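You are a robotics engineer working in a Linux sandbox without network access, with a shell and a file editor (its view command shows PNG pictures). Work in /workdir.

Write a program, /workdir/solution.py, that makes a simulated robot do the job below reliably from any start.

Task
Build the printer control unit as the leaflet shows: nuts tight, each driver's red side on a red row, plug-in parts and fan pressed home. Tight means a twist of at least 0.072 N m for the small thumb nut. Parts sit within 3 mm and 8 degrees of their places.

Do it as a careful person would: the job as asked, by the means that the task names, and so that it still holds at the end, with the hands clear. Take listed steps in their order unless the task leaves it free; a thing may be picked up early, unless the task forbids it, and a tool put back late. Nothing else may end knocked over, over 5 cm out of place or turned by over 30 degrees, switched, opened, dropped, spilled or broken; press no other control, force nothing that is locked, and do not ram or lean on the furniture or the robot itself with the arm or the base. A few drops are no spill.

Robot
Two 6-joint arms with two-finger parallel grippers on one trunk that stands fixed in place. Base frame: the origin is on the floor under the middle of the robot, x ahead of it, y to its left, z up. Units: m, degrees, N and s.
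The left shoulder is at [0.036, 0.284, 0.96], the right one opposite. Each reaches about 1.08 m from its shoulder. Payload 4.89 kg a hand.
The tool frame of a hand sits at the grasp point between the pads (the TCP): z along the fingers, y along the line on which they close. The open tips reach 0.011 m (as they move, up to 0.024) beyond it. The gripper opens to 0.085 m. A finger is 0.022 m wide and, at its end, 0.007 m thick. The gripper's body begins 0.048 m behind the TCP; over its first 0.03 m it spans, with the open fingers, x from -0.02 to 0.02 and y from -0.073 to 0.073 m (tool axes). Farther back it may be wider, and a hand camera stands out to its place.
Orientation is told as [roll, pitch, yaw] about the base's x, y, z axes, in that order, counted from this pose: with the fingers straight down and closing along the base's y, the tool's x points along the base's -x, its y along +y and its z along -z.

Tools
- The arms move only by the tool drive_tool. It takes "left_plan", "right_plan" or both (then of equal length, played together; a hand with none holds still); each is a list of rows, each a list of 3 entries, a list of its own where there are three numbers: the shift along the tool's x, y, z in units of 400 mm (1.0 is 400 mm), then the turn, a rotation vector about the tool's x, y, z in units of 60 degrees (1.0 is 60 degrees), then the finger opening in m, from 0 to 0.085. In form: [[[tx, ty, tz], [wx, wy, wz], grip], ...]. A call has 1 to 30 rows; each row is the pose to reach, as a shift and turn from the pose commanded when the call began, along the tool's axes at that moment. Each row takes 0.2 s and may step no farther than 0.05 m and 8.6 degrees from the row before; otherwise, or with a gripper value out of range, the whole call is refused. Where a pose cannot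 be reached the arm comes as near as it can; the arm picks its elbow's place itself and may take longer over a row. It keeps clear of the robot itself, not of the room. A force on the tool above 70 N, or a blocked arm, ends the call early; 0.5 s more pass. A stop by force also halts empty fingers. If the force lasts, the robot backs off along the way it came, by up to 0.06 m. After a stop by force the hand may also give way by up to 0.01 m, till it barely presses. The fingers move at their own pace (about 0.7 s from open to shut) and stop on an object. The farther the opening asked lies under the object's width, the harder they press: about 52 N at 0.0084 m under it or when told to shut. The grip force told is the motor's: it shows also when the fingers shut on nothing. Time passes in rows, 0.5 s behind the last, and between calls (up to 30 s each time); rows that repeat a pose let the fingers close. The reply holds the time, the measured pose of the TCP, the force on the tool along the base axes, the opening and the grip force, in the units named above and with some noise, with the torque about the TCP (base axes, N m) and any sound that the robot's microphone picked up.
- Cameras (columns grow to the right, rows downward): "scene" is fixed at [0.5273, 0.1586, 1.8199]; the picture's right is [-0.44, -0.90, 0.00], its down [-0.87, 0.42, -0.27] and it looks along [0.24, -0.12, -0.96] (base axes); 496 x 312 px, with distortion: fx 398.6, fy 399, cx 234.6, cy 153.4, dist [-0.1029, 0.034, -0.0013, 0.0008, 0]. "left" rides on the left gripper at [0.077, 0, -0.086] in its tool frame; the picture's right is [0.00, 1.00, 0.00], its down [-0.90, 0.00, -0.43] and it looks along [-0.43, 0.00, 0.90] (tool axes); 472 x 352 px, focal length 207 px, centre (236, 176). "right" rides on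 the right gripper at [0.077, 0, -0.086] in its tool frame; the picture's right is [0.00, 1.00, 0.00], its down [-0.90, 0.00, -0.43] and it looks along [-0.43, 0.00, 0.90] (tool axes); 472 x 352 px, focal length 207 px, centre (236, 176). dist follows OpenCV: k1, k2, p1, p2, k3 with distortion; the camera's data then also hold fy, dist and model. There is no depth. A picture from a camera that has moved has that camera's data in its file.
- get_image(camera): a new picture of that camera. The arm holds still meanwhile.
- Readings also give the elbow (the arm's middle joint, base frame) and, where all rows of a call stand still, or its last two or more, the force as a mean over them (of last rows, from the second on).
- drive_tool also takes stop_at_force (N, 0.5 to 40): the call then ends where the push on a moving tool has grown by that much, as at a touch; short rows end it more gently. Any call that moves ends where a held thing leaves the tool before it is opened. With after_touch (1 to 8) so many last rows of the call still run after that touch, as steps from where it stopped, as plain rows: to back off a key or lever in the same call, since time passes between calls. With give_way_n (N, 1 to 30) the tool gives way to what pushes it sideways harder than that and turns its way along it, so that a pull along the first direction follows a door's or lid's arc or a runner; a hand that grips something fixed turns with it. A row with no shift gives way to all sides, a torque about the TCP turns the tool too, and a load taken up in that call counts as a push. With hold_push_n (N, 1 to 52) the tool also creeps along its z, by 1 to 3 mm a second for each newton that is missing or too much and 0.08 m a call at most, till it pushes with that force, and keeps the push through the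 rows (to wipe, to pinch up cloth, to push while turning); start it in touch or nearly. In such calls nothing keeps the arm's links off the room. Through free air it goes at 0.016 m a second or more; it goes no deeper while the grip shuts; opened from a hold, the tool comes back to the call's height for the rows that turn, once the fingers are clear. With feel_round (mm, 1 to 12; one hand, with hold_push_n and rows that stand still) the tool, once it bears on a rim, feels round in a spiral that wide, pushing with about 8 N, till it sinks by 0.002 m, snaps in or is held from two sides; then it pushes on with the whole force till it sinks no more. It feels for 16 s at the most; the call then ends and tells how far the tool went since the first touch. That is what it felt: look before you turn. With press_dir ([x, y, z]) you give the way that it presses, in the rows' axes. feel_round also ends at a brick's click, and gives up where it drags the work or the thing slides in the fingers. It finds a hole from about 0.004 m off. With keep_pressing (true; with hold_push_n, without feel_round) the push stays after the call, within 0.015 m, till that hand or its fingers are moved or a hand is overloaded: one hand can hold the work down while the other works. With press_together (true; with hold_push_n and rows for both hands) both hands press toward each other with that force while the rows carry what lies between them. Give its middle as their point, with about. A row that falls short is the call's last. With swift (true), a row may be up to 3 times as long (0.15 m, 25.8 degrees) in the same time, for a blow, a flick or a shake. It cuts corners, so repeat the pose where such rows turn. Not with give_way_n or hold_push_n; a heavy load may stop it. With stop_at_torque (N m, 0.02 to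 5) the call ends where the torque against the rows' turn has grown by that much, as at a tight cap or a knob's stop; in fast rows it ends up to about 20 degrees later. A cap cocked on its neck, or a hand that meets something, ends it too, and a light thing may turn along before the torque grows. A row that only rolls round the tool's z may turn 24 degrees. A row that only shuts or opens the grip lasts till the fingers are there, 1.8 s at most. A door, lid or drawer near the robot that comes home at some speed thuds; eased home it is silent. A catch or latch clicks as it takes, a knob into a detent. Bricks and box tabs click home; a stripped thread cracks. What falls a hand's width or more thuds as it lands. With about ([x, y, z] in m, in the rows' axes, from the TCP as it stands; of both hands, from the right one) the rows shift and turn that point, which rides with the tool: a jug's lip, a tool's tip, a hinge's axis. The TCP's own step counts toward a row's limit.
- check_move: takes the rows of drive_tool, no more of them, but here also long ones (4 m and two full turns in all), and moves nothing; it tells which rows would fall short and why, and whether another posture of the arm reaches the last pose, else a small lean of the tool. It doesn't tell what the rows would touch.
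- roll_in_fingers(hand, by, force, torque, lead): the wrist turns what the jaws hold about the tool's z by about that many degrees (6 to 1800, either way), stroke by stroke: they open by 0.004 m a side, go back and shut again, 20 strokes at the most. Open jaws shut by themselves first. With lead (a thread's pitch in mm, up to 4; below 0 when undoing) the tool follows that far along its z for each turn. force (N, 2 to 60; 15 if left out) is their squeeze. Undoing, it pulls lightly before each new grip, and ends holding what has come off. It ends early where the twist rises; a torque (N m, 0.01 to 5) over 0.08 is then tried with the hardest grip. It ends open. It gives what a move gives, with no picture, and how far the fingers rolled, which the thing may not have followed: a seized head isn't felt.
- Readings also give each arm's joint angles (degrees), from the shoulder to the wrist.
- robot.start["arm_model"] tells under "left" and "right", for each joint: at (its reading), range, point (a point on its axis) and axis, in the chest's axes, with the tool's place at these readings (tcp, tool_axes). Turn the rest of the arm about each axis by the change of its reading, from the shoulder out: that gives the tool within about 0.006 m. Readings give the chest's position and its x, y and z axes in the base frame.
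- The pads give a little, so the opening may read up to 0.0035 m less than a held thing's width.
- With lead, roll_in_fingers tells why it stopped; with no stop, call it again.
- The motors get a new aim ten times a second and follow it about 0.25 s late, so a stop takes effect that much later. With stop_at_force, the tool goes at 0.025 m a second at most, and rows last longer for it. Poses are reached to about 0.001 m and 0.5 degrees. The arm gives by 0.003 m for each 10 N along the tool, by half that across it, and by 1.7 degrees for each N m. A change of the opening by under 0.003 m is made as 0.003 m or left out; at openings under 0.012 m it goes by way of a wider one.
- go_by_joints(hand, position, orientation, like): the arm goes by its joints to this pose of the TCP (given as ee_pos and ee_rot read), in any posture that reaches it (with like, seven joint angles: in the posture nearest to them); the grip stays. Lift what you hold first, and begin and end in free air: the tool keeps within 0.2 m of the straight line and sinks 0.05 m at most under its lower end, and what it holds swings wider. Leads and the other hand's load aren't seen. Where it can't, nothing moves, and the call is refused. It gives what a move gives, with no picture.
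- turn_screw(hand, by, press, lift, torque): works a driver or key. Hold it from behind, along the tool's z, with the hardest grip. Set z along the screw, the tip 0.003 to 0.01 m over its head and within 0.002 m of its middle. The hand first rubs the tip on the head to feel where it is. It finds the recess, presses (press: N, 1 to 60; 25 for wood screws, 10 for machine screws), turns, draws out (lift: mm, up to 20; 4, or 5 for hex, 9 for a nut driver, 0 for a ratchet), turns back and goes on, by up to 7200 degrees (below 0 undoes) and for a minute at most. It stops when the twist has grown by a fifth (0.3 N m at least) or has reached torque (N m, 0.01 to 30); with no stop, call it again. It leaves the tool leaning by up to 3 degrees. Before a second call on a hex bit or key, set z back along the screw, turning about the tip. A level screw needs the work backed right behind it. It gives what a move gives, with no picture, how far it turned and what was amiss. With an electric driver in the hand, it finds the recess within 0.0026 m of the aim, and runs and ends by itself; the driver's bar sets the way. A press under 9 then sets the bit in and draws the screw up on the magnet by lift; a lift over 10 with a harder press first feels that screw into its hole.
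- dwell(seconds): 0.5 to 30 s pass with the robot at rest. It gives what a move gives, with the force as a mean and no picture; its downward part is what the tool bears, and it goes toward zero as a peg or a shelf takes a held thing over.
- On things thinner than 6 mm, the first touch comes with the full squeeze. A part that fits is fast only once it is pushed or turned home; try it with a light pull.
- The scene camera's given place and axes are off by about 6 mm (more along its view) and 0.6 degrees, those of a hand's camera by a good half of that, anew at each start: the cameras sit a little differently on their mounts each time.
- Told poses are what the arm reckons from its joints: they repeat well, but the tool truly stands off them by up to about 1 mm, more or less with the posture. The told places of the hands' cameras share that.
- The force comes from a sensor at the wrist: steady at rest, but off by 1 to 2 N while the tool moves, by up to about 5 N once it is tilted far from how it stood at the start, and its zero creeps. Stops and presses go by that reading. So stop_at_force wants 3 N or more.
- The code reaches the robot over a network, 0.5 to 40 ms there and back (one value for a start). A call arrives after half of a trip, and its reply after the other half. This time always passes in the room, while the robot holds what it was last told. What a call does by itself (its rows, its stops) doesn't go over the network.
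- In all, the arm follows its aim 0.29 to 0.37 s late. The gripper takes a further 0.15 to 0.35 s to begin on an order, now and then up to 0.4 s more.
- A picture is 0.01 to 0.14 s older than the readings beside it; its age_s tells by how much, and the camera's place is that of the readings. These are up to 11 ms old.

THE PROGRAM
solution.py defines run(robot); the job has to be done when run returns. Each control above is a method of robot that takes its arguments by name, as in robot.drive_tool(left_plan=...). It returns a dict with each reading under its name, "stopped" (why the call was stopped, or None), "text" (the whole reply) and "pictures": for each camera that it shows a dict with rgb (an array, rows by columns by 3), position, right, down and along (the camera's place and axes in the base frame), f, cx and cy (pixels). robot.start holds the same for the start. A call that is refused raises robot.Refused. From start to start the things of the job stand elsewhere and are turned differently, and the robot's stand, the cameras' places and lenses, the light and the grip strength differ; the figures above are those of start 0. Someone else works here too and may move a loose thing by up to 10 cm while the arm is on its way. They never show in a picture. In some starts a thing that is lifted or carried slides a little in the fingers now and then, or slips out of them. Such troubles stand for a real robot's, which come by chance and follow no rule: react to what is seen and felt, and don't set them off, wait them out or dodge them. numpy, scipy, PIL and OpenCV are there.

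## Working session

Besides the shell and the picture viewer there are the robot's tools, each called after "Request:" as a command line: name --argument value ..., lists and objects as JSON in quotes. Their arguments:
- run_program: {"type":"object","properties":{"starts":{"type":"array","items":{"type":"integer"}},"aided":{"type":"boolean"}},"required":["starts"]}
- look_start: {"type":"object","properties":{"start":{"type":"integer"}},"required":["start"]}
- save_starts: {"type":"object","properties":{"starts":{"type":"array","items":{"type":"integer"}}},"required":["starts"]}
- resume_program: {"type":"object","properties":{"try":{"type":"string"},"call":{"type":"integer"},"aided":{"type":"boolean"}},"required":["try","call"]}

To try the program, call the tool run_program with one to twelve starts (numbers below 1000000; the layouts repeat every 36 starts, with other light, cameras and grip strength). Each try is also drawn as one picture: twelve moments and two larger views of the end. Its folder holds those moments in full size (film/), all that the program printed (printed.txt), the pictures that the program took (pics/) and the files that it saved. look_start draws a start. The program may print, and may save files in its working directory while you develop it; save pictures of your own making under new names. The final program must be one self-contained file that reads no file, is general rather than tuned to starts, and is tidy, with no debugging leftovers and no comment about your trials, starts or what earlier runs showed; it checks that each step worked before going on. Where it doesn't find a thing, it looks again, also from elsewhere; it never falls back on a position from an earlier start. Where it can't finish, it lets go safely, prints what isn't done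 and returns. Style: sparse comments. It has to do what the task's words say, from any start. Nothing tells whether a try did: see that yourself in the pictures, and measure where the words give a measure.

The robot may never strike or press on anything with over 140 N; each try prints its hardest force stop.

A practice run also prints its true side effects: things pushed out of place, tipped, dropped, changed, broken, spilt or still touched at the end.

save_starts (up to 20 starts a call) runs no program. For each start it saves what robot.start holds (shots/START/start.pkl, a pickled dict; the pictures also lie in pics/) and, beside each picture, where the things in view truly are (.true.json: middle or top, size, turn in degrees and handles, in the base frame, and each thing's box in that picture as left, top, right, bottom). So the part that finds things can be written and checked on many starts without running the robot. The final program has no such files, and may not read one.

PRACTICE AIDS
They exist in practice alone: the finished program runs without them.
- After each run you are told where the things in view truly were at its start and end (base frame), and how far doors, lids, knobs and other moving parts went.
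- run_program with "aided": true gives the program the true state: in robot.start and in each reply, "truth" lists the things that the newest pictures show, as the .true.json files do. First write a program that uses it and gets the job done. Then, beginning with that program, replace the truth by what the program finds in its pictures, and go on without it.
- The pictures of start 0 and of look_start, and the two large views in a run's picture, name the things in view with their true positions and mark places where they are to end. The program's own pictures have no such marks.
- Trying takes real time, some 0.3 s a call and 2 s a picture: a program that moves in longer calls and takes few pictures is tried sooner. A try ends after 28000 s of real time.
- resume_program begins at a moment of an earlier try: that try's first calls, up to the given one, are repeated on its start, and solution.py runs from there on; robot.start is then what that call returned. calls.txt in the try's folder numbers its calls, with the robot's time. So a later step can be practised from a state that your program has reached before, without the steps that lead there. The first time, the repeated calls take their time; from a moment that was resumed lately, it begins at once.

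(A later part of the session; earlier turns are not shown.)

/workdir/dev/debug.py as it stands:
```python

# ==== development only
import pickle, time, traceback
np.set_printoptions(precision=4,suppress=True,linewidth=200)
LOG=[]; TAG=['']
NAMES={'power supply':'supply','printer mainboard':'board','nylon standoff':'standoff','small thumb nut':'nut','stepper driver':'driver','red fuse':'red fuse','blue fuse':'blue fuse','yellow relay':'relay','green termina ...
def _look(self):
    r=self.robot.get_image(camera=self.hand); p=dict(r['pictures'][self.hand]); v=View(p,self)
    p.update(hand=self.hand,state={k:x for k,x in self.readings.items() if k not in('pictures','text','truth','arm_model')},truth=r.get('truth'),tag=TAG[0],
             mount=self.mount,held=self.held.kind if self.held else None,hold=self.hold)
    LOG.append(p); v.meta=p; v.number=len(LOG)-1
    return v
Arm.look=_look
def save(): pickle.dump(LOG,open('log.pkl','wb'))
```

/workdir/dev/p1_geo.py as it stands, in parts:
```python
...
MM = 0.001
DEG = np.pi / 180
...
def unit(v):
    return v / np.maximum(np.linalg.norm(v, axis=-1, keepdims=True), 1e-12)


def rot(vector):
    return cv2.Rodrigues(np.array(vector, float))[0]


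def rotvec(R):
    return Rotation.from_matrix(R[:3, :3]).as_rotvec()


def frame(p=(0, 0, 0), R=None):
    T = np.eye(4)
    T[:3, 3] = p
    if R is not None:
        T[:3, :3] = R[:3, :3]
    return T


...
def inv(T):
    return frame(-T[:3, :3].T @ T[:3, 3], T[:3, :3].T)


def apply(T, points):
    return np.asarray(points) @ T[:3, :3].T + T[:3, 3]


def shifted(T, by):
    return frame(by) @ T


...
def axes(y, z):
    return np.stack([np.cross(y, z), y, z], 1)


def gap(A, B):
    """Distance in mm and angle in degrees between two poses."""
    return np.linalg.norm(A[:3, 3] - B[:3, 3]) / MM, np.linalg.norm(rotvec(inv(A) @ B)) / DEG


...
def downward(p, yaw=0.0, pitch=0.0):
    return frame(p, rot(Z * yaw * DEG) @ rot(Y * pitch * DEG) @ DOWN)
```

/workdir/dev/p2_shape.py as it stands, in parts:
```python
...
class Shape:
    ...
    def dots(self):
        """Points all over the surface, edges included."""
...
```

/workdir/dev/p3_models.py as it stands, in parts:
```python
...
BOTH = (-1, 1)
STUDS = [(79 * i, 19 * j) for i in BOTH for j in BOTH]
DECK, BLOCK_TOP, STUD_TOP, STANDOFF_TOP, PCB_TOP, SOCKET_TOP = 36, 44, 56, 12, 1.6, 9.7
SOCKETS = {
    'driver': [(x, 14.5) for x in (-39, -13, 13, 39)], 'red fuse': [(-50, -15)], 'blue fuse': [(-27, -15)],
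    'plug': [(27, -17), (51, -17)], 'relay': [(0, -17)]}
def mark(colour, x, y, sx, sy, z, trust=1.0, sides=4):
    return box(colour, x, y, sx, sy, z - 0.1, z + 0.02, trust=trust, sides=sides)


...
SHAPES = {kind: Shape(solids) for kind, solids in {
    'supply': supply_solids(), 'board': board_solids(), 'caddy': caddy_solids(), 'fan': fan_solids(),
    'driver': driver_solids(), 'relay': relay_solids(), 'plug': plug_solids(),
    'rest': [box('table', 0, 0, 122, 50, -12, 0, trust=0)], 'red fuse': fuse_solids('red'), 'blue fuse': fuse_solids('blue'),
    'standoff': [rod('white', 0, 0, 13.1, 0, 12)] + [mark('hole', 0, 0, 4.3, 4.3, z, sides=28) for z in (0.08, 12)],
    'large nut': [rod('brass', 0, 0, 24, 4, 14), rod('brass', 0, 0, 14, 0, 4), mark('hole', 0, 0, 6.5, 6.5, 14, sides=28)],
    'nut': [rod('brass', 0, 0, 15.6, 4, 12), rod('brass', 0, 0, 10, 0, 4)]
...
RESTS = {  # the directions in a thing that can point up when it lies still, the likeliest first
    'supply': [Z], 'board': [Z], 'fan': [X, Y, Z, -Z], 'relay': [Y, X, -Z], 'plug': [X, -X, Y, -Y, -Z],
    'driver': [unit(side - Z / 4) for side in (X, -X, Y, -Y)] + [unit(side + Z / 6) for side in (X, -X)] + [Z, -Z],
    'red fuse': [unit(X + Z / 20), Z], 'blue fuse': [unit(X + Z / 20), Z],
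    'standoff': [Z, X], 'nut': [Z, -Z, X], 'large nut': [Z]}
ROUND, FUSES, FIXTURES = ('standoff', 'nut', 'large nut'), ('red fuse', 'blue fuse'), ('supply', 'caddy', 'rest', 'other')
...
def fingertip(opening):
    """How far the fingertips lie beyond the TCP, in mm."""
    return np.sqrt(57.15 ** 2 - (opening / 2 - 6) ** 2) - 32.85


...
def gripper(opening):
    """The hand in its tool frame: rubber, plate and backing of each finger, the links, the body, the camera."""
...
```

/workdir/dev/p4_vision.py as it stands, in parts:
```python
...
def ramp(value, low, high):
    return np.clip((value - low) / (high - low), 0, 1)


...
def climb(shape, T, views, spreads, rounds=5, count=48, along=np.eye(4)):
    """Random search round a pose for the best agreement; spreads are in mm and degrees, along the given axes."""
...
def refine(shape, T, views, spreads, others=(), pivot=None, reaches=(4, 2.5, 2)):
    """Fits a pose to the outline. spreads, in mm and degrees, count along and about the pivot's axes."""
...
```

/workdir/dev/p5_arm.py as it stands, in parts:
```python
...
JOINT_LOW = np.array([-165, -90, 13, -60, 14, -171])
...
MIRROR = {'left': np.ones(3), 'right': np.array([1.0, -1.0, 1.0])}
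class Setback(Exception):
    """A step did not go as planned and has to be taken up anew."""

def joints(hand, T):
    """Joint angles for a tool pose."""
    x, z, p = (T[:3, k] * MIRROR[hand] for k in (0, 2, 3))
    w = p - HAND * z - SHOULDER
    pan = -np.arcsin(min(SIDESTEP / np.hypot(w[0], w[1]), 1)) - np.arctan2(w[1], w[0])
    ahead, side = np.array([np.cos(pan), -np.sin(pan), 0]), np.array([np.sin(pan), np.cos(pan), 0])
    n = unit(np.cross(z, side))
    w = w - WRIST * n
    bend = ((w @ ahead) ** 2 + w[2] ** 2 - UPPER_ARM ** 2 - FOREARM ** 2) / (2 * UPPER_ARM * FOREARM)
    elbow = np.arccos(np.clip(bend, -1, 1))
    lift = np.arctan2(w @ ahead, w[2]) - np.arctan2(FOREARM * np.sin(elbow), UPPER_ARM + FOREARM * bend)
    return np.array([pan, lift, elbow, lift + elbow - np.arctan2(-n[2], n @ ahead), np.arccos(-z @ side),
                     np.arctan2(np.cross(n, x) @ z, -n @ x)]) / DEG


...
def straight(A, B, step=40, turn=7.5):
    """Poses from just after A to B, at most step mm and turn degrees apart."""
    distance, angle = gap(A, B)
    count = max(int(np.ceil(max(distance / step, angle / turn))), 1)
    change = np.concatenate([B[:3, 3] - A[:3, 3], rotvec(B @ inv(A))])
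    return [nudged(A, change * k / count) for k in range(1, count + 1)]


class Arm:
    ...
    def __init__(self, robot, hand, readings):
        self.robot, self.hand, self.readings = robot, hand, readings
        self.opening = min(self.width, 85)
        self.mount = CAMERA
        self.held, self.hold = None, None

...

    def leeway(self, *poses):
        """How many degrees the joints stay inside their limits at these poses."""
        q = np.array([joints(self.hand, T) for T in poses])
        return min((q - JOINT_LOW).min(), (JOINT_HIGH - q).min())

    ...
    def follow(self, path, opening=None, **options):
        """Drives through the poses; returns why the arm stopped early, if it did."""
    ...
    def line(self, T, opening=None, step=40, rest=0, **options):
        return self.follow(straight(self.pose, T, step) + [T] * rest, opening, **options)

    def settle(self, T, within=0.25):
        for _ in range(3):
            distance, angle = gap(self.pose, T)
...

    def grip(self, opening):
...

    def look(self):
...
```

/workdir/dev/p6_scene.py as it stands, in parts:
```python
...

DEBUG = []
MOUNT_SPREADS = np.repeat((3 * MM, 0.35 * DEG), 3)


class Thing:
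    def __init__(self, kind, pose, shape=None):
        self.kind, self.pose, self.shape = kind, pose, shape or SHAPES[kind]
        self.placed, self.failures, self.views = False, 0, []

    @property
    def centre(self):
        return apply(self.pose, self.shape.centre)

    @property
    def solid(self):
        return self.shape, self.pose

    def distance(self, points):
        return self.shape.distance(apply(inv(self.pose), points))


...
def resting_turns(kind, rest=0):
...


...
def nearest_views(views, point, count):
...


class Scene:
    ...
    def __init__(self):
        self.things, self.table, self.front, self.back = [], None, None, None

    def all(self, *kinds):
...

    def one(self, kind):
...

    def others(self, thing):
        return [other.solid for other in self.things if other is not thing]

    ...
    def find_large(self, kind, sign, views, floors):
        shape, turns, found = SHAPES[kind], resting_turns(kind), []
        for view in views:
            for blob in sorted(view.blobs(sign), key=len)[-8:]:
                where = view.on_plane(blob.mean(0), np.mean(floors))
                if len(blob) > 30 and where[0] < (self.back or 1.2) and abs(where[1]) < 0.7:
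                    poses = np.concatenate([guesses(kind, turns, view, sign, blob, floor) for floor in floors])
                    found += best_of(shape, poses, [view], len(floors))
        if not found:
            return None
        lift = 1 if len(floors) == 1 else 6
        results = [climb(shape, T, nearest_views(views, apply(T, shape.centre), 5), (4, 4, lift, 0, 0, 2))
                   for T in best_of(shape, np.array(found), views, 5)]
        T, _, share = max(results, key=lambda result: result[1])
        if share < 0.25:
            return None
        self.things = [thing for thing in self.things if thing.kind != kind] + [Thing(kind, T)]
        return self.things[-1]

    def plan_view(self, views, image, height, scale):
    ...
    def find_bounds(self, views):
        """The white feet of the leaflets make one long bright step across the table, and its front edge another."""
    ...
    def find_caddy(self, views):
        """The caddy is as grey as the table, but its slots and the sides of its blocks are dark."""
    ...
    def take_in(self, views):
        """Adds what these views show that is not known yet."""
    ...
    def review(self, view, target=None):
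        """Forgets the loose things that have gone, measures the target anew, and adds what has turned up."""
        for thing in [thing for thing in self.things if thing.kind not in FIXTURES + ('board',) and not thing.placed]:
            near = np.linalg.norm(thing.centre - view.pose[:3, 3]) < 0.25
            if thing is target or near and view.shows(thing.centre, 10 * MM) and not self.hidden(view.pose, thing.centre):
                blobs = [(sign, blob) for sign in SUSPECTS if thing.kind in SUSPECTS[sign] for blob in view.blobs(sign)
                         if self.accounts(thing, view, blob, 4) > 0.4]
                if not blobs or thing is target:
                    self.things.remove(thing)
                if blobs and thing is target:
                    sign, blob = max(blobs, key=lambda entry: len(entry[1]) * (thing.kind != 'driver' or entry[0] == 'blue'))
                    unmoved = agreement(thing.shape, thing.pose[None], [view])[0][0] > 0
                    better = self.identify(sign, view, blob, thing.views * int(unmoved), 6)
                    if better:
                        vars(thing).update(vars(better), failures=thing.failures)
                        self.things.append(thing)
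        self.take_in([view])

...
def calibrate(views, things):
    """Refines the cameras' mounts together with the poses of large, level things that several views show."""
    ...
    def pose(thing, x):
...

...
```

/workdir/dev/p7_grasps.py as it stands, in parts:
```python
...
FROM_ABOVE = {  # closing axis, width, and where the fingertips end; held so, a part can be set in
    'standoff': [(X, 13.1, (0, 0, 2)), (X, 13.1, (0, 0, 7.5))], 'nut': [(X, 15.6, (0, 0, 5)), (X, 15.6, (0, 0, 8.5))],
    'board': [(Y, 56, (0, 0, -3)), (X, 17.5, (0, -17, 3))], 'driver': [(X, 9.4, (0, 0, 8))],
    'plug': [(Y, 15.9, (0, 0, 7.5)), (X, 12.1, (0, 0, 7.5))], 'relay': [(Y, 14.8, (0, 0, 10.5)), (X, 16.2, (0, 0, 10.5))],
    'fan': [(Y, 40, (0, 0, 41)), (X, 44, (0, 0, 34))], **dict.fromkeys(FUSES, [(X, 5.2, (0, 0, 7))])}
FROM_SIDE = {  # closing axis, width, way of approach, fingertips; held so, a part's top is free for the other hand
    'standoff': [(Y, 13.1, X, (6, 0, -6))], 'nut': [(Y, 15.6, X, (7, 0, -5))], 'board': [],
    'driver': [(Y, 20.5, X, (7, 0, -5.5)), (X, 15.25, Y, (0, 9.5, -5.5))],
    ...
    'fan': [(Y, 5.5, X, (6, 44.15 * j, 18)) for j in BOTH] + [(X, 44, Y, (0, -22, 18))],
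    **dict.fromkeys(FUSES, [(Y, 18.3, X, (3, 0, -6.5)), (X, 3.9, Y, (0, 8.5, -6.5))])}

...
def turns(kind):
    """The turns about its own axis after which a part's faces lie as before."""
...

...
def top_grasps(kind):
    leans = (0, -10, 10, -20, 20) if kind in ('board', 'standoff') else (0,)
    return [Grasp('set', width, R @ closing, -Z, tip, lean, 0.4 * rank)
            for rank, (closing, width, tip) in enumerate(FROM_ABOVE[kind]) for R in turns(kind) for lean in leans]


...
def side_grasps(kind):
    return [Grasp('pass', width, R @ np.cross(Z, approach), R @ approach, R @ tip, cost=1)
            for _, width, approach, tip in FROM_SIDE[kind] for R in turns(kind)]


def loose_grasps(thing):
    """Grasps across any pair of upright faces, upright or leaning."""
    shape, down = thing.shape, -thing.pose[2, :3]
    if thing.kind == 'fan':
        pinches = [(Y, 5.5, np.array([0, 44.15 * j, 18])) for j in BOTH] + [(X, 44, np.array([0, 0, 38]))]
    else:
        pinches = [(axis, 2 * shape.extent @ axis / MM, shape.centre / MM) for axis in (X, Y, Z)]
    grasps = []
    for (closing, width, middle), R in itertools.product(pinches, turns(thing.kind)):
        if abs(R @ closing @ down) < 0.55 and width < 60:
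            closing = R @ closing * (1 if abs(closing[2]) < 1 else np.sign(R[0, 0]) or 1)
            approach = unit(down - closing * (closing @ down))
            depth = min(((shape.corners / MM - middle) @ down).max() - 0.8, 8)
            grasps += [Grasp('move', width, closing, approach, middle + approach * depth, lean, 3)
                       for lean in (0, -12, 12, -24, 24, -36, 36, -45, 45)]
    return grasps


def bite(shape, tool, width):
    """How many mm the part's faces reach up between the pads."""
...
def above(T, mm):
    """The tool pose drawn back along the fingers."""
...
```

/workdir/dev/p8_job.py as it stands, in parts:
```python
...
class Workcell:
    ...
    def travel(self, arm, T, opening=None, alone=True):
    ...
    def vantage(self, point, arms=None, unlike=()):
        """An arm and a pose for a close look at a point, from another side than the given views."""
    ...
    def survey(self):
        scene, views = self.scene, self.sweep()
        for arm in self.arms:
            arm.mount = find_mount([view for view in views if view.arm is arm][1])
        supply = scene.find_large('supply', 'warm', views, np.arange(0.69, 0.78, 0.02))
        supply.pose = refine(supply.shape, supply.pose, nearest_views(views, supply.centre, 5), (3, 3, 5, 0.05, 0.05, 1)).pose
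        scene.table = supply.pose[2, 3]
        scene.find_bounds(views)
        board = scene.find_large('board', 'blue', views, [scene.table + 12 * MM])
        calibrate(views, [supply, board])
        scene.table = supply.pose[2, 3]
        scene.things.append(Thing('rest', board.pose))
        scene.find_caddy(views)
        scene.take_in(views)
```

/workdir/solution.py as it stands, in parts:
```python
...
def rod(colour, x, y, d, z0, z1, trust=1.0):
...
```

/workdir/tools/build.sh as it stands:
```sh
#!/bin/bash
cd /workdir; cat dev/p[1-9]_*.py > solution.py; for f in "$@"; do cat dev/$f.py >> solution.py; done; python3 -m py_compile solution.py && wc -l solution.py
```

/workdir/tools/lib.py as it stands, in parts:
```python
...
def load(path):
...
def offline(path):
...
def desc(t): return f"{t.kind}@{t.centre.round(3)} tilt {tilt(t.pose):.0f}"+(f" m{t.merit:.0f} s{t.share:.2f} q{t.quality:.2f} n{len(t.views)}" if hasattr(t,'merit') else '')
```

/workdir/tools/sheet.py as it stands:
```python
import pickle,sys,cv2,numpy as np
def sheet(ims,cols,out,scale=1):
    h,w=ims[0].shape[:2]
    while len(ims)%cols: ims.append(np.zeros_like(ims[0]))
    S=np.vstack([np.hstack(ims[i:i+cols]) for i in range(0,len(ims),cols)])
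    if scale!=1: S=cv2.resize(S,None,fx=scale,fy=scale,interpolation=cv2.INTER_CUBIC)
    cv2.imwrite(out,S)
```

```bash
cd /workdir && python3 - <<'E'
p='/workdir/dev/p3_models.py'; s=open(p).read()
s=s.replace("rod('brass', 0, 0, 24, 4, 14), rod('brass', 0, 0, 14, 0, 4), mark('hole', 0, 0, 6.5, 6.5, 14, sides=28)","rod('brass', 0, 0, 23, 4, 12), rod('brass', 0, 0, 14, 0, 4), mark('hole', 0, 0, 6, 6, 12, sides=28)")
open(p,'w').write(s)

p='/workdir/dev/p6_scene.py'; s=open(p).read()
s=s.replace('''                    if better:
                        vars(thing).update(vars(better), failures=thing.failures)
                        self.things.append(thing)
''','''                    if better and better.kind != 'other':
                        vars(thing).update(vars(better), failures=thing.failures)
                    else:
                        thing.failures += 1
                    if thing.failures < 5:
                        self.things.append(thing)
''')
s=s.replace('''    def others(self, thing):''','''    def loose(self, kind):
        return [thing for thing in self.all(kind) if not thing.placed]

    def others(self, thing):''')
s=s.replace('''        if share < 0.25:
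            return None
        self.things = [thing for thing in self.things if thing.kind != kind] + [Thing(kind, T)]
        return self.things[-1]
''','''        return T if share > 0.25 else None

    def shift(self, thing, T):
        """Gives a thing a new pose; what is built on the supply goes along."""
        change = T @ inv(thing.pose)
        for other in self.things:
            if other is thing or thing.placed and other.placed:
                other.pose = change @ other.pose

    def locate(self, thing, view, held=()):
        """Measures the supply or the board in a picture; tells whether it was found."""
        for T in (thing.pose, None):
            if T is None:
                T = self.find_large(thing.kind, LANDMARK[thing.kind], [view], [thing.pose[2, 3]])
                if T is None or thing.placed and gap(T, thing.pose)[1] > 60:
                    return False
            fit = refine(thing.shape, T, [view], (3, 3, 1, 0.15, 0.15, 1.5), self.others(thing) + list(held), reaches=(6, 4, 2.5, 2))
            DEBUG.append(('locate', thing.kind, fit.quality, fit.support, gap(fit.pose, thing.pose)))
            if fit.quality > 0.33 and fit.support > 60:
                self.shift(thing, fit.pose)
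                thing.views = [view]
                return True
        return False
''')
s=s.replace("shape, turns, found = SHAPES[kind], resting_turns(kind), []","shape, turns, found = SHAPES[kind], resting_turns(kind), []")
s=s.replace("DEBUG = []\n","DEBUG = []\nLANDMARK = {'supply': 'warm', 'board': 'blue'}\n")
s=s.replace('''        for thing in [thing for thing in self.things if thing.kind not in FIXTURES + ('board',) and not thing.placed]:
''','''        if target and target.kind in LANDMARK and not self.locate(target, view):
            raise Setback(f'the {target.kind} is not where it was')
        for thing in [thing for thing in self.things if thing.kind not in FIXTURES + ('board',) and not thing.placed]:
''')
open(p,'w').write(s)

p='/workdir/dev/p5_arm.py'; s=open(p).read()
s=s.replace("self.held, self.hold = None, None","self.held, self.hold, self.span = None, None, 0")
s=s.replace('''    def leeway(''','''    @property
    def gripping(self):
        """Whether the fingers stand as far apart as the thing that they were to close on."""
        return max(self.span - 3.8, 0.8) < self.width < self.span + 2.5

    def spans(self, point):
        """Whether the hand can work at a point from straight above."""
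        return joints(self.hand, downward(point + Z * 0.03))[2] > JOINT_LOW[2] + 6

    def leeway(''')
open(p,'w').write(s)

p='/workdir/dev/p7_grasps.py'; s=open(p).read()
s=s.replace("""    'fan': [(Y, 40, (0, 0, 41)), (X, 44, (0, 0, 34))], **dict""","""    'supply': [(axis, width, (0, 44 * j, DECK + 1.5)) for axis, width in ((Y, 12), (X, 40.2)) for j in BOTH],
    'fan': [(Y, 40, (0, 0, 41)), (X, 44, (0, 0, 34))], **dict""")
s=s.replace("'board': [],","'board': [], 'supply': [],")
s=s.replace("if kind in ('board', 'standoff') else","if kind in ('supply', 'board', 'standoff') else")
s=s.replace("""    if thing.kind == 'fan':
        pinches""","""    if thing.kind in LANDMARK:
        return []
    if thing.kind == 'fan':
        pinches""")
open(p,'w').write(s)

p='/workdir/dev/p8_job.py'; s=open(p).read()
a=s.index("        supply = scene.find_large(")
s=s[:a]+'''        T = scene.find_large('supply', 'warm', views, np.arange(0.69, 0.78, 0.02))
        if T is None:
            raise Setback('the supply is not to be seen')
        supply = Thing('supply', refine(SHAPES['supply'], T, nearest_views(views, T[:3, 3], 5), (3, 3, 5, 0.05, 0.05, 1)).pose)
        scene.things, scene.table, supply.placed = [supply], supply.pose[2, 3], True
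        scene.find_bounds(views)
        T = scene.find_large('board', 'blue', views, [scene.table + 12 * MM])
        if T is None:
            raise Setback('the board is not to be seen')
        scene.things.append(Thing('board', T))
        calibrate(views, scene.things)
        scene.table = supply.pose[2, 3]
        scene.things.append(Thing('rest', scene.one('board').pose))
        scene.find_caddy(views)
        scene.take_in(views)
        scene.sides = [extreme(thing.centre[1] for thing in scene.things) for extreme in (min, max)]


# ---------------------------------------------------------------- taking, passing and putting down

class Handler(Workcell):
    def __init__(self, robot):
        super().__init__(robot)
        self.random = np.random.default_rng(0)

    def grasp_room(self, thing, grasp):
        """How to carry out a grasp here: its cost, the tool's pose and the opening to come in with; or None."""
        scene, shut = self.scene, gripper(round(grasp.width))
        T = thing.pose @ grasp.tool
        floor = 0.8 + (scene.height(*thing.solid) if thing.kind not in LANDMARK else 0)
        deepest = max(max(floor, 0.8) - scene.height(shut, T), 0) / -T[2, 2]
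        for short in (0, 1.5, 3):
            S = above(T, deepest + short)
            if bite(thing.shape, inv(thing.pose) @ S, grasp.width) < 1.4:
                return None
            if scene.room(shut, S, [thing]) > 0.3:
                break
        else:
            return None
        options = []
        for margin in (14, 9, 6):
            opening = max(round(grasp.width + margin), 13)
            room = min(scene.room(gripper(opening), above(S, back)) for back in (2, 14, 28))
            options.append((0.6 * max(3.5 - room, 0) + (14 - margin) / 10 + short / 3, S, opening, room))
            if room > 3.5:
                break
        best = min(options, key=lambda option: option[0])
        return best[:3] if best[3] > 0.8 else None

    def best_grasp(self, things, uses):
        """The cheapest workable way to take one of the things; uses(arm, thing, grasp) tells what would follow."""
        options = []
        for thing in things:
            for grasp in top_grasps(thing.kind) + side_grasps(thing.kind) + loose_grasps(thing):
                T = thing.pose @ grasp.tool
                for arm in self.arms if T[2, 2] < -0.6 else ():
                    q = joints(arm.hand, T)
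                    if arm.leeway(T, above(T, 45)) > 0:
                        cost = grasp.cost + 2 * (1 + T[2, 2]) + np.abs(q - joints(arm.hand, arm.pose)).max() / 200
                        cost += thing.failures * (0.7 + self.random.random()) + 4 * ramp(thing.quality, 0.55, 0.3)
                        options.append((cost, arm, thing, grasp))
        best = (np.inf,)
        for cost, arm, thing, grasp in sorted(options, key=lambda option: option[0]):
            if cost >= best[0]:
                break
            way = self.grasp_room(thing, grasp)
            if way and cost + way[0] < best[0]:
                extra = uses(arm, thing, grasp, way[1])
                if extra is not None and cost + way[0] + extra < best[0]:
                    best = (cost + way[0] + extra, arm, thing, grasp, *way[1:])
        return best[1:] or None

    def inspect(self, thing):
        arm, T = self.vantage(thing.centre, unlike=thing.views[:2])
        self.travel(arm, T, 85)
        self.scene.review(arm.look(), thing)

    def pick(self, find, uses):
        """Takes one of the things that find() gives, after a fresh look at it from above the grasp."""
        scene, latest = self.scene, None
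        for _ in range(9):
            things = find()
            if not things:
                raise Missing('it is not to be seen')
            plan = self.best_grasp(things, uses)
            if not plan:
                thing = min(things, key=lambda thing: thing.failures)
                if thing.failures >= 3:
                    raise Setback('there is no way to take hold of it')
                thing.failures += 1
                self.inspect(thing)
                continue
            arm, thing, grasp, T, opening = plan
            distance, angle = gap(arm.pose, T)
            if thing.views and thing.views[0] is latest and latest.arm is arm and distance < 90 and angle < 50:
                return self.take(*plan)
            for back, wide in ((35, 85), (35, opening + 20), (50, 85), (50, opening), (70, opening)):
                if self.room(arm, above(T, back), min(wide, 85)) > 8:
                    break
            self.travel(arm, above(T, back), min(wide, 85))
            latest = arm.look()
            scene.review(latest, thing)
        raise Setback('it could not be made out well enough')

    def take(self, arm, thing, grasp, T, opening):
        scene, shut = self.scene, gripper(round(grasp.width))
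        self.travel(arm, above(T, 18), opening)
        arm.grip(opening)
        advance = fingertip(grasp.width) - fingertip(opening)
        lowest = thing.kind not in LANDMARK and scene.height(shut, T) < scene.height(*thing.solid) + 1.3
        touched = arm.line(above(T, -(2.2 + advance) * lowest), step=4, rest=1, stop_at_force=4)
        early = -apply(inv(T), arm.pose[:3, 3])[2] / MM
        NOTE('descent', thing.kind, grasp.use, 'lowest', lowest, 'touched', bool(touched), 'early %.1f' % early, arm.force)
        if touched:
            arm.line(above(arm.pose, 0.8 + max(advance, 0)))
        hold = inv(T if touched and lowest and early < 1 else arm.pose) @ thing.pose
        arm.span = grasp.width
        if not touched or early < 2:
            arm.grip(0)
        NOTE('grip', 'width %.1f of %.1f' % (arm.width, grasp.width))
        if not arm.gripping or arm.opening:
            thing.failures += 1
            arm.grip(opening)
            arm.line(above(T, 30), step=10)
            raise Setback('the fingers did not get hold of it')
        arm.held, arm.hold = thing, hold
        if thing.kind != 'supply':
            scene.things.remove(thing)
            lifted = shifted(arm.pose, Z * 9 * MM)
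            arm.follow(straight(arm.pose, lifted, 5) + straight(lifted, above(lifted, 18), 10))
            self.check_grip(arm)
        return arm, grasp

    def check_grip(self, arm):
        if not arm.gripping:
            raise Setback('it slipped from the fingers')

    def measure_hold(self, arm, view, give=(1.5, 0.25, 1, 0.7, 3, 0.7)):
        """Finds how the part sits in the fingers now."""
        self.check_grip(arm)
        shape, T, others = arm.held.shape, view.tool @ arm.hold, self.scene.others(None)
        pivot = frame(apply(view.tool, Z * (fingertip(arm.span) - 3) * MM), view.tool)
        fits = [refine(shape, T, [view], give, others, pivot, (3, 2, 1.5))]
        if shape.radius < 0.07:
            found = climb(shape, T, [view], (3, 0, 3, 0, 9, 0), along=view.tool)[0]
            fits.append(refine(shape, found, [view], (1.5, 0.25, 1.5, 0.7, 5, 0.7), others, pivot, (3, 2, 1.5)))
        fit = fits[-1] if fits[-1].support > 1.15 * fits[0].support + 3 else fits[0]
        change = inv(pivot) @ fit.pose @ inv(T) @ pivot
        NOTE('hold', arm.held.kind, view.number, 'q', [round(f.quality, 2) for f in fits], 'moved', (change[:3, 3] / MM).round(2), (rotvec(change) / DEG).round(1))
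        if fit.quality < 0.2:
            raise Setback('it does not sit in the fingers as it should')
        arm.hold = inv(view.tool) @ fit.pose

    def let_go(self, arm, margin=10, back=25):
        thing = arm.held
        thing.pose, thing.views = arm.pose @ arm.hold, []
        arm.grip(max(arm.span + margin, 12.5))
        arm.held = None
        if thing not in self.scene.things:
            self.scene.things.append(thing)
        arm.line(above(arm.pose, back), step=8)
        return thing

    def spots(self, near, step=0.02):
        """Places on the table with how much free room they have, in mm, and how far they are from a point."""
        scene = self.scene
        points = np.array(list(itertools.product(np.arange(scene.front + 0.03, scene.back - 0.07, step),
                                                 np.arange(*scene.sides, step), [scene.table + 5 * MM])))
        free = np.min([thing.distance(points) for thing in scene.things], 0)
        return points, free / MM, np.linalg.norm((points - near)[:, :2], axis=1) / MM

    def meeting(self, giver, grasp):
        """A pose of the part, low over the table, where the other hand can take it with this grasp; and its cost."""
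        taker, own = self.other(giver), inv(giver.hold)
        local = axes(unit(own[:3, 2] - grasp.tool[:3, 2]), -unit(own[:3, 2] + grasp.tool[:3, 2]))
        points, free, far = self.spots(giver.pose[:3, 3], 0.04)
        costs = far / 150 + 3 * ramp(free, 50, 0) + 3 * ramp(points[:, 0] - self.scene.front, 0.12, 0.03) + 4 * np.abs(points[:, 1])
        options = [(costs[k] + abs(yaw) / 40 + abs(tip) / 15 + height / 40, k, yaw, tip, height) for k in np.argsort(costs)[:25]
                   for yaw in (0, -20, 20, -40, 40) for tip in (0, -12, 12) for height in (55, 80, 115)]
        facing = axes(-Y * MIRROR[giver.hand], Z)
        for cost, k, yaw, tip, height in sorted(options):
            R = rot(Z * yaw * DEG) @ rot(X * tip * DEG) @ facing @ local.T
            P = frame(points[k] + Z * height * MM - R @ giver.held.shape.centre, R)
            A, B = P @ own, P @ grasp.tool
            if (giver.leeway(A, above(A, 50)) > 2 and taker.leeway(B, above(B, 50)) > 2
                    and self.room(giver, A, giver.span + 12) > 14 and self.room(taker, B, grasp.width + 12) > 14):
                return cost, P
        return None

    def passable(self, giver, grasp):
        """Whether the other hand's fingers stay clear of the giver's with this grasp."""
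        own, T = gripper(round(giver.span)), giver.hold @ grasp.tool
        return min(own.distance(apply(T, gripper(round(grasp.width + margin)).dots)).min() for margin in (0, 12)) > 1.2 * MM

    def hand_over(self, giver, grasps):
        """Passes the part to the other hand, which takes it with one of the grasps."""
        scene, taker, thing = self.scene, self.other(giver), giver.held
        options = [(self.meeting(giver, grasp), cost + grasp.cost, grasp) for cost, grasp in grasps[:8]]
        options = [(found[0] + cost, found[1], grasp) for found, cost, grasp in options if found]
        if not options:
            raise Setback('the hands cannot meet')
        _, P, grasp = min(options, key=lambda option: option[0])
        self.travel(giver, P @ inv(giver.hold))
        self.measure_hold(giver, giver.look())
        if not self.passable(giver, grasp):
            raise Setback('it has slid too far into the fingers to be passed on')
        T, opening = giver.pose @ giver.hold @ grasp.tool, grasp.width + 12
        hand = Thing('other', giver.pose, gripper(round(giver.span)))
        scene.things.append(hand)
        try:
            self.travel(taker, above(T, 45), opening, alone=False)
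        finally:
            scene.things.remove(hand)
        self.check_grip(giver)
        taker.line(above(T, 12), step=12)
        touched = taker.line(T, step=4, rest=1, stop_at_force=4)
        early = -apply(inv(T), taker.pose[:3, 3])[2] / MM
        taker.span = grasp.width
        if early < 2:
            if touched:
                taker.line(above(taker.pose, 1))
            taker.grip(0)
        NOTE('handover', 'touched', bool(touched), 'early %.1f' % early, 'width %.1f of %.1f' % (taker.width, grasp.width), giver.force, taker.force)
        if taker.opening or not taker.gripping:
            taker.grip(opening)
            taker.line(above(T, 50), step=12)
            raise Setback('the other hand did not get hold of it')
        hold = inv(taker.pose) @ giver.pose @ giver.hold
        giver.grip(max(giver.span + 12, 13))
        giver.held, taker.held, taker.hold = None, thing, hold
        giver.line(above(giver.pose, 50), step=12)
        self.check_grip(taker)
        return taker

    def resting_place(self, arm, thing, hold, width, pickers, keep_out=None):
        """A tool pose that lays the thing down where one of the pickers can take it well; or None."""
        scene, shape, kind = self.scene, thing.shape, thing.kind
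        points, free, far = self.spots(thing.centre)
        if keep_out:
            free = np.minimum(free, keep_out(points))
        free -= shape.radius / MM
        costs = far / 100 + 6 * ramp(free, 35, 8) + 2 * ramp(points[:, 0] - scene.front - shape.radius, 0.05, 0.01)
        good = [k for k in np.argsort(costs) if free[k] > 8 and points[k, 0] > scene.front + shape.radius + 0.01
                and any(picker.spans(points[k]) for picker in pickers)][:40]
        up = thing.pose[2, :3]
        rests = [R @ rest for rest in RESTS[kind] for R in turns(kind) if -0.5 < rest[2] < (1.1 if kind in ROUND + ('fan',) else 0.9)]
        rest = max(rests, key=lambda rest: rest @ up - abs(rest @ inv(hold)[:3, 1]))
        level = thing.pose[:3, :3] @ Rotation.align_vectors([up], [rest])[0].as_matrix()
        shut, yaws = gripper(round(width)), sorted(range(-150, 181, 30), key=abs)
        for k, yaw in itertools.product(good, yaws):
            R = rot(Z * yaw * DEG) @ level
            P = frame(points[k] - R @ shape.centre, R)
            P[2, 3] -= scene.height(shape, P) * MM
            T = P @ inv(hold)
            T[2, 3] -= min(scene.height(shut, T), 0) * MM
            if arm.leeway(T, above(T, 30)) > 0 and scene.room(gripper(round(width + 12)), T) > 6 and scene.room(shape, P) > 8:
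                laid = Thing(kind, P)
                if any((P @ grasp.tool)[2, 2] < -0.9 and picker.leeway(P @ grasp.tool, above(P @ grasp.tool, 45)) > 3
                       and self.grasp_room(laid, grasp) for grasp in top_grasps(kind) + side_grasps(kind) for picker in pickers):
                    return T
        return None

    def put_down(self, arm, pickers, keep_out=None):
        T = self.resting_place(arm, arm.held, arm.hold, arm.span, pickers, keep_out)
        if T is None:
            raise Setback('there is no place to put it down')
        self.travel(arm, shifted(T, Z * 15 * MM))
        self.check_grip(arm)
        if arm.line(shifted(T, -Z * 3 * MM), step=4, rest=1, stop_at_force=4):
            arm.line(shifted(arm.pose, Z * 0.6 * MM))
        return self.let_go(arm)


'''
open(p,'w').write(s)
p='/workdir/dev/p5_arm.py'; s=open(p).read()
s=s.replace('''def joints(hand''','''class Missing(Setback):
    """A thing that is needed has to be searched for."""


def joints(hand''',1)
open(p,'w').write(s)
p='/workdir/dev/p6_scene.py'; s=open(p).read()
s=s.replace("self.placed, self.failures, self.views = False, 0, []","self.placed, self.failures, self.views, self.quality = False, 0, [], 1")
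s=s.replace("self.things, self.table, self.front, self.back = [], None, None, None","self.things, self.table, self.front, self.back, self.sides = [], None, None, None, None")
s=s.replace("DEBUG = []\n","DEBUG = []\nNOTE = print\n")
open(p,'w').write(s)
E
cat > dev/p9_build.py <<'E'
# ---------------------------------------------------------------- building the unit

class Slot:
    """A place for a part on the supply or the board. entry is how many mm above its seat the part first meets it."""

    def __init__(self, kind, base, x, y, z, entry):
        self.kind, self.base, self.offset, self.entry = kind, base, frame(np.array([x, y, z]) * MM), entry
        self.thing, self.done = None, False

    def seats(self, scene):
        seat = scene.one(self.base).pose @ self.offset
        return [seat @ frame(R=R) for R in turns(self.kind)] if self.kind not in KEYED else [seat]

    def point(self, site):
        """Where the slot will be with the supply at this site."""
        return apply(site, self.offset[:3, 3] + Z * (DECK + STANDOFF_TOP) * MM * (self.base == 'board'))


KEYED = ('board', 'driver', 'plug')


def leaflet():
    """The slots in the order in which the leaflet fills them."""
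    board = DECK + STANDOFF_TOP
    return [*(Slot('standoff', 'supply', x, y, DECK, STUD_TOP - DECK) for x, y in STUDS),
            Slot('board', 'supply', 0, 0, board, STUD_TOP - board),
            *(Slot('nut', 'supply', x, y, board + PCB_TOP, STUD_TOP - board - PCB_TOP) for x, y in STUDS),
            *(Slot(kind, 'board', x, y, SOCKET_TOP, -SHAPES[kind].corners[:, 2].min() / MM)
              for kind in ('driver', *FUSES, 'plug', 'relay') for x, y in SOCKETS[kind]),
            Slot('fan', 'supply', 0, 0, BLOCK_TOP, 6.9)]


class Builder(Handler):
    def __init__(self, robot):
        super().__init__(robot)
        self.slots = leaflet()

    def pickers(self, slot, site):
        """The arms that should take a part from the table so that it gets to its slot."""
        setters = [arm for arm in self.arms if arm.spans(slot.point(site))]
        return setters if slot.kind in ROUND + ('board',) else [self.other(arm) for arm in setters]

    def lane(self, site, points):
        """How many mm points lie outside the ground that the supply needs, on its way and at the site."""
        supply = self.scene.one('supply')
        local, way = (apply(inv(supply.pose), p)[..., :2] for p in (points, site[:3, 3]))
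        outside = [np.linalg.norm(np.maximum(np.abs(local - way * t) - supply.shape.half[0, :2], 0), axis=-1)
                   for t in np.linspace(0, 1, 12)]
        return np.min(outside, 0) / MM, outside[-1] / MM

    def in_the_way(self, site):
        things = [thing for thing in self.scene.things if not thing.placed]
        lanes = [self.lane(site, apply(thing.pose, thing.shape.corners if thing.shape.radius < 0.03 else thing.shape.dots[::9]))
                 for thing in things]
        start = self.scene.one('supply').pose
        return [thing for thing, (passing, staying) in zip(things, lanes)
                if passing.min() < min(6, self.lane(start, apply(thing.pose, thing.shape.corners))[0].min() - 1)
                or staying.min() < (5 if thing.kind in FIXTURES else 18)]

    def choose_site(self):
        """Where the supply should stand so that the hands reach all slots, with the least clearing and carrying."""
        scene, supply, options = self.scene, self.scene.one('supply'), []
        for way in itertools.product(np.arange(0, -0.27, -0.015), np.arange(-0.24, 0.25, 0.015), [0]):
            site = shifted(supply.pose, way)
            if (apply(site, supply.shape.corners)[:, 0].min() < scene.front - 5 * MM
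                    or max(slot.point(site)[0] for slot in self.slots) > scene.back - 0.105):
                continue
            pickers = [self.pickers(slot, site) for slot in self.slots]
            if all(pickers):
                options.append((6 * np.linalg.norm(way), site, pickers))
        reach = {thing: [arm for arm in self.arms if arm.spans(thing.centre)] for thing in scene.things}
        best = (np.inf, None)
        for cost, site, pickers in sorted(options, key=lambda option: option[0]):
            blocking = self.in_the_way(site) if cost < best[0] else [supply]
            if not any(thing.kind in FIXTURES + ('board', 'large nut') for thing in blocking):
                for slot, arms in zip(self.slots, pickers):
                    cost += 0.1 * (len(arms) == 1) + np.mean([thing in blocking or not set(arms) & set(reach[thing])
                                                              for thing in scene.loose(slot.kind)] or 0)
                best = min(best, (cost, site), key=lambda option: option[0])
        return best[1]

    def draw_supply(self, site):
        scene, supply = self.scene, self.scene.one('supply')

        def uses(arm, thing, grasp, T):
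            end = shifted(T, site[:3, 3] - supply.pose[:3, 3])
            return 0 if arm.leeway(end, above(end, 40)) > 0 else None

        arm, _ = self.pick(lambda: [supply], uses)
        arm.line(shifted(arm.pose, (site[:3, 3] - supply.pose[:3, 3]) * (1, 1, 0)), step=5, rest=1, stop_at_force=35)
        NOTE('dragged', arm.force, arm.width)
        self.let_go(arm, back=45)
        arm.grip(85)
        scene.review(arm.look(), supply)

    def position_supply(self):
        """Clears a lane and draws the supply to where both hands can work on it."""
        scene, supply = self.scene, self.scene.one('supply')
        site = self.choose_site()
        NOTE('site', site[:3, 3], [t.kind for t in self.in_the_way(site)])
        for _ in range(14):
            blocking = self.in_the_way(site)
            if not blocking:
                break
            self.clear(blocking, site)
        if gap(site, supply.pose)[0] > 5:
            self.draw_supply(site)

    def clear(self, blocking, site):
        def keep_out(points):
            passing, staying = self.lane(site, points)
            return np.minimum(passing + 15, staying - 12) * (passing > 18)

        def pickers(thing):
            return self.pickers(next(slot for slot in self.slots if slot.kind == thing.kind), site)

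        def uses(arm, thing, grasp, T):
            place = self.resting_place(arm, thing, inv(T) @ thing.pose, grasp.width, pickers(thing), keep_out)
            return None if place is None else 0

        arm, _ = self.pick(lambda: self.in_the_way(site), uses)
        self.put_down(arm, pickers(arm.held), keep_out)

    def berth(self, arm, slot, tool, width):
        """The cost and the number of the best seat for a part held with the tool so; or None."""
        options, now = [], joints(arm.hand, arm.pose)[5]
        for k, seat in enumerate(slot.seats(self.scene)):
            T = seat @ tool
            if arm.leeway(T, shifted(T, Z * 0.04)) > 0:
                roll = joints(arm.hand, T)[5]
                options.append((abs(roll) / 200 + abs(roll - now) / 400, k, T))
        best = (np.inf,)
        for cost, k, T in sorted(options, key=lambda option: option[0]):
            if cost < best[0]:
                room = min(self.scene.room(gripper(round(width + margin)), above(T, margin / 4)) for margin in (0, 5))
                best = min(best, (cost + 0.5 * max(2 - room, 0), k)) if room > 0.2 else best
        return best if len(best) > 1 else None

    def fetch(self, slot):
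        """Gets a part for the slot into a hand that can set it in."""
        site = self.scene.one('supply').pose

        @functools.lru_cache(maxsize=None)
        def takers(arm):
            found = [(self.berth(arm, slot, grasp.tool, grasp.width), grasp) for grasp in top_grasps(slot.kind)
                     if grasp.tool[2, 2] < -0.999 and (slot.kind not in ROUND or abs(grasp.tool[0, 1]) > 0.999)]
            return [(berth[0], grasp) for berth, grasp in found if berth]

        def direct(arm, grasp, tool):
            if grasp.use == 'set':
                berth = self.berth(arm, slot, tool, grasp.width)
                return berth and berth[0]
            return 0 if grasp.use == 'pass' and takers(self.other(arm)) else None

        def uses(arm, thing, grasp, T):
            cost = direct(arm, grasp, inv(thing.pose) @ T)
            if cost is None and slot.kind != 'board':
                place = self.resting_place(arm, thing, inv(T) @ thing.pose, grasp.width, self.pickers(slot, site))
                return None if place is None else 3 * (grasp.use != 'move')
            return cost

        for _ in range(6):
            arm, grasp = self.pick(lambda: self.scene.loose(slot.kind), uses)
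            if direct(arm, grasp, inv(arm.hold)) is None:
                self.put_down(arm, self.pickers(slot, site))
            elif grasp.use == 'set':
                return arm
            else:
                return self.hand_over(arm, [option for option in takers(self.other(arm)) if self.passable(arm, option[1])])
        raise Setback('it could not be brought within reach')

    def sight(self, arm, slot):
        """Measures the slot's base and the part in the fingers in one picture."""
        view, base = arm.look(), self.scene.one(slot.base)
        if not self.scene.locate(base, view, [(arm.held.shape, view.tool @ arm.hold)]):
            raise Setback(f'the {base.kind} is not where it was')
        NOTE(DEBUG[-1])
        self.measure_hold(arm, view)

    def aim(self, arm, slot):
        """Brings the part to just above its slot; gives the tool's pose with the part home."""
        berth = self.berth(arm, slot, inv(arm.hold), arm.span)
        if not berth:
            raise Setback('it cannot be set in as it is held')

        def home():
            return slot.seats(self.scene)[berth[1]] @ inv(arm.hold)

        self.travel(arm, shifted(home(), Z * (slot.entry + 10) * MM))
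        for _ in range(4):
            self.sight(arm, slot)
            hover = shifted(home(), Z * (slot.entry + 3) * MM)
            off, turned = gap(arm.pose, hover)
            arm.line(hover, step=5, rest=1)
            arm.settle(hover, 0.15)
            if off < 1 and turned < 1.5:
                break
        return home()

    def rise(self, arm, home):
        return (arm.pose[2, 3] - home[2, 3]) / MM
E
cat >> dev/debug.py <<'E'
CALLS=[0]
class Counting:
    def __init__(s,r): s.r=r; s.start=r.start; s.Refused=r.Refused
    def __getattr__(s,k):
        f=getattr(s.r,k)
        def g(**kw):
            CALLS[0]+=1; r=f(**kw)
            extra=[l for l in r['text'].split('\n') if l and not l.startswith(('left_','right_','time_s','chest','left joints allow','right joints allow','stopped'))] if k!='get_image' else []
            if extra or (r.get('stopped') and 'stop_at_force' not in kw): print('   |',CALLS[0],k,r.get('stopped'),extra)
            return r
        return g
def checkpoint(w,name):
    keep=[(a.robot,a.readings) for a in w.arms]
    for a in w.arms: a.robot=None
    pickle.dump(w,open(name+'.pkl','wb')); print('== checkpoint',name,'call',CALLS[0],'t',w.arms[0].readings['time_s'])
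    for a,(r,_) in zip(w.arms,keep): a.robot=r
def restore(robot,path):
    w=pickle.load(open(path,'rb')); w.arms[0].readings.update(robot.start)
    for a in w.arms: a.robot=robot
    return w
E
cat > dev/g2.py <<'E'
def probe(w,arm,slot,home,offs,force=6):
    for dx,dy in offs:
        H=home@frame(np.array([dx,dy,0])*MM); top=shifted(H,Z*(slot.entry+2)*MM)
        arm.line(top,step=5,rest=1); arm.settle(top,0.12); f0=arm.force
        st=arm.line(shifted(H,-Z*1*MM),step=2,stop_at_force=force)
        print('  probe',slot.kind,(dx,dy),'rise %.1f'%w.rise(arm,H),'dF',(arm.force-f0).round(1),'w %.1f'%arm.width,'lateral',(apply(inv(H),arm.pose[:3,3])[:2]/MM).round(2))
        if (dx,dy)!=offs[-1]: arm.line(shifted(arm.pose,Z*(slot.entry+2-w.rise(arm,H))*MM),step=4)
def run(robot):
    robot=Counting(robot); w=Builder(robot)
    try:
        w.survey(); w.position_supply()
        for i,slot in enumerate(w.slots[:5]):
            arm=w.fetch(slot); home=w.aim(arm,slot)
            probe(w,arm,slot,home,[(0.6,0),(-0.6,0),(0,0.6),(0,-0.6),(1.2,0),(-1.2,0),(0,1.2),(0,-1.2),(0,0)] if i in(0,4) else [(0,0)])
            t=w.let_go(arm,6,30); t.placed=True
    except Exception: traceback.print_exc()
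    finally: save()
E
tools/build.sh debug g2 && cat > /tmp/t13.py <<'E'
exec(open('/workdir/tools/lib.py').read())
for s in map(int,sys.argv[1:]):
    w,views,truth=offline(f'/workdir/runs/008_start{s}/log.pkl'); w.__class__=Builder; w.slots=leaflet(); w.random=np.random.default_rng(0); t0=time.time()
    site=w.choose_site(); t1=time.time()
    if site is None: print(s,'NO SITE'); continue
    out=[]
    for t in w.scene.things:
        if t.kind in FROM_ABOVE:
            pl=w.best_grasp([t],lambda *a:0)
            if not pl: out.append(f'NONE {t.kind}{t.centre[:2].round(2)}')
            elif pl[2].use=='move': out.append(f'move {t.kind}{t.centre[:2].round(2)}')
    print(s,w.scene.one('supply').pose[:2,3].round(3),'->',site[:2,3].round(3),[t.kind for t in w.in_the_way(site)],'both',sum(len(w.pickers(x,site))==2 for x in w.slots),out,'%.1f %.1f'%(t1-t0,time.time()-t1))
E
sed -i 's/p\[1-8\]/p[1-9]/' tools/lib.py; (python3 /tmp/t13.py 0 1 2 3 4 5 > /tmp/o1 2>&1 & python3 /tmp/t13.py 6 7 8 9 10 11 > /tmp/o2 2>&1; wait; cat /tmp/o1 /tmp/o2)
```

```text
1779 solution.py
0 [0.856 0.002] -> [0.796 0.002] ['fan', 'standoff'] both 19 ['move driver[0.95 0.19]', 'NONE red fuse[0.86 0.16]', 'move relay[0.77 0.27]'] 4.1 2.9
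1 [ 0.87  -0.027] -> [ 0.795 -0.027] ['fan', 'relay'] both 18 ['move blue fuse[0.8  0.23]', 'move plug[0.89 0.4 ]', 'move plug[0.94 0.25]', 'NONE red fuse[0.96 0.31]'] 3.9 2.8
2 [0.868 0.002] -> [ 0.838 -0.013] ['nut'] both 12 ['move plug[ 0.95 -0.04]', 'move red fuse[0.92 0.23]'] 4.2 3.2
3 [ 0.884 -0.021] -> [ 0.794 -0.006] ['fan', 'standoff'] both 19 ['move blue fuse[0.73 0.17]', 'move driver[0.93 0.36]', 'move plug[0.87 0.34]', 'move plug[0.77 0.4 ]'] 3.9 3.4
4 [ 0.86 -0.1 ] -> [ 0.8  -0.07] ['driver', 'driver', 'nut', 'standoff'] both 14 ['move red fuse[0.93 0.18]', 'NONE relay[0.9  0.11]'] 3.9 2.7
5 [0.997 0.06 ] -> [0.802 0.045] ['driver', 'driver', 'plug', 'red fuse', 'nut', 'standoff', 'standoff'] both 17 ['move driver[1.03 0.31]', 'move plug[ 0.88 -0.01]', 'NONE red fuse[0.87 0.13]'] 2.7 3.1
6 [ 0.849 -0.088] -> [ 0.804 -0.058] ['nut'] both 13 ['move driver[0.84 0.05]', 'move driver[0.88 0.39]', 'move driver[0.98 0.38]', 'move plug[0.94 0.04]', 'move relay[0.99 0.14]'] 0.9 2.7
7 [0.889 0.025] -> [0.724 0.01 ] ['fan'] both 19 ['move driver[0.93 0.44]', 'move red fuse[0.71 0.16]', 'move relay[0.95 0.19]'] 3.9 2.9
8 [ 0.884 -0.11 ] -> [ 0.809 -0.08 ] ['fan', 'standoff'] both 12 ['move driver[0.82 0.06]', 'move driver[0.93 0.13]'] 4.1 2.8
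9 [0.889 0.02 ] -> [0.784 0.02 ] ['fan', 'driver'] both 19 ['move blue fuse[0.87 0.38]', 'move driver[0.94 0.25]', 'move plug[0.92 0.42]', 'move red fuse[0.86 0.29]', 'move relay[0.94 0.34]', 'move nut[ 0.95 -0.26]'] 3.7 3.7
10 [0.844 0.107] -> [0.769 0.002] ['fan'] both 19 ['move driver[0.67 0.37]', 'NONE blue fuse[0.94 0.44]', 'move plug[0.95 0.28]', 'move red fuse[0.71 0.29]', 'move nut[ 0.91 -0.05]'] 1.4 3.1
11 [ 0.938 -0.02 ] -> [ 0.758 -0.05 ] ['fan', 'driver', 'nut', 'nut', 'standoff'] both 19 ['move plug[0.98 0.36]', 'move nut[ 0.99 -0.21]'] 3.1 2.5
```

```bash
cd /workdir && wc -l dev/p*.py && cat > /tmp/t14.py <<'E'
exec(open('/workdir/tools/lib.py').read())
for s,ks in ((0,('relay','red fuse')),(1,('blue fuse','red fuse','plug')),(5,('red fuse',)),(10,('red fuse','blue fuse','driver'))):
    w,views,truth=offline(f'/workdir/runs/008_start{s}/log.pkl'); w.__class__=Builder; w.random=np.random.default_rng(0); sc=w.scene
    for t in sc.all(*ks):
        for g in side_grasps(t.kind):
            T=t.pose@g.tool
            if T[2,2]<-0.6:
                sh=gripper(round(g.width)); d=max(0.8+max(sc.height(*t.solid),0)-sc.height(sh,T),0); S=above(T,d)
                print(s,desc(t)[:46],'leeway',[round(a.leeway(T,above(T,45))) for a in w.arms],'d %.1f h %.1f'%(d,sc.height(*t.solid)),'bite %.1f'%bite(t.shape,inv(t.pose)@S,g.width),'room %.1f'%sc.room(sh,S,[t]),[round(sc.room(gripper(round(g.width+m)),above(S,2)),1) for m in (14,6)])
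E
python3 /tmp/t14.py
```

```text
   78 dev/p1_geo.py
  146 dev/p2_shape.py
  140 dev/p3_models.py
  263 dev/p4_vision.py
  130 dev/p5_arm.py
  330 dev/p6_scene.py
   79 dev/p7_grasps.py
  361 dev/p8_job.py
  201 dev/p9_build.py
 1728 total
0 red fuse@[0.858 0.165 0.738] tilt 87 m273 s0.8 leeway [42, -13] d 2.3 h 6.1 bite 2.6 room -2.4 [np.float64(-2.0), np.float64(-2.5)]
0 relay@[0.77  0.274 0.738] tilt 90 m401 s0.77 q leeway [-1, -13] d 0.2 h 0.1 bite 14.2 room 13.8 [np.float64(6.9), np.float64(2.9)]
1 blue fuse@[0.805 0.227 0.732] tilt 89 m309 s0. leeway [3, -13] d 3.3 h -1.2 bite 1.6 room -2.5 [np.float64(-0.6), np.float64(-1.3)]
1 plug@[0.891 0.401 0.736] tilt 91 m240 s0.54 q0 leeway [35, -13] d 0.1 h -0.3 bite 11.4 room -7.5 [np.float64(-7.5), np.float64(-7.5)]
1 plug@[0.94  0.251 0.737] tilt 71 m241 s0.60 q0 leeway [-13, -13] d 7.3 h -0.8 bite 4.3 room -107.9 [np.float64(-108.5), np.float64(-108.5)]
1 red fuse@[0.96  0.31  0.732] tilt 88 m189 s0.7 leeway [14, -13] d 3.0 h -0.8 bite 2.0 room -40.0 [np.float64(-40.0), np.float64(-40.0)]
5 red fuse@[0.873 0.135 0.731] tilt 87 m260 s0.8 leeway [34, -13] d 2.6 h -0.0 bite 2.4 room 1.2 [np.float64(-1.0), np.float64(-1.3)]
10 driver@[0.777 0.429 0.737] tilt 105 m382 s0.94 leeway [62, -13] d 0.5 h -0.4 bite 14.1 room 30.0 [np.float64(6.7), np.float64(2.7)]
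10 driver@[0.826 0.525 0.737] tilt 103 m259 s0.65 leeway [44, -13] d 0.7 h -0.6 bite 13.9 room 30.0 [np.float64(6.8), np.float64(2.8)]
10 driver@[0.671 0.37  0.737] tilt 103 m349 s0.84 leeway [-7, -13] d 0.3 h -0.2 bite 14.4 room 16.0 [np.float64(6.7), np.float64(2.7)]
10 blue fuse@[0.936 0.436 0.737] tilt 82 m266 s0. leeway [-13, -13] d 4.7 h 4.6 bite 0.3 room -79.3 [np.float64(-79.6), np.float64(-79.6)]
10 driver@[0.745 0.325 0.737] tilt 104 m255 s0.61 leeway [60, -13] d 0.5 h -0.4 bite 14.1 room 15.2 [np.float64(6.7), np.float64(2.7)]
10 red fuse@[0.705 0.293 0.732] tilt 87 m299 s0.9 leeway [64, -13] d 2.6 h -0.2 bite 2.3 room -0.7 [np.float64(-3.0), np.float64(-0.5)]
```

```bash
cd /workdir && python3 - <<'E'
p='/workdir/dev/p7_grasps.py'; s=open(p).read()
s=s.replace("[(Y, 18.3, X, (3, 0, -6.5)),","[(Y, 18.3, unit(X - Z / 16), (2, 0, -6.5)),")
s=s.replace("R @ np.cross(Z, approach), R @ approach","R @ unit(np.cross(Z, approach)), R @ approach")
open(p,'w').write(s)
E
tools/build.sh debug g2
```

```text
1779 solution.py
```

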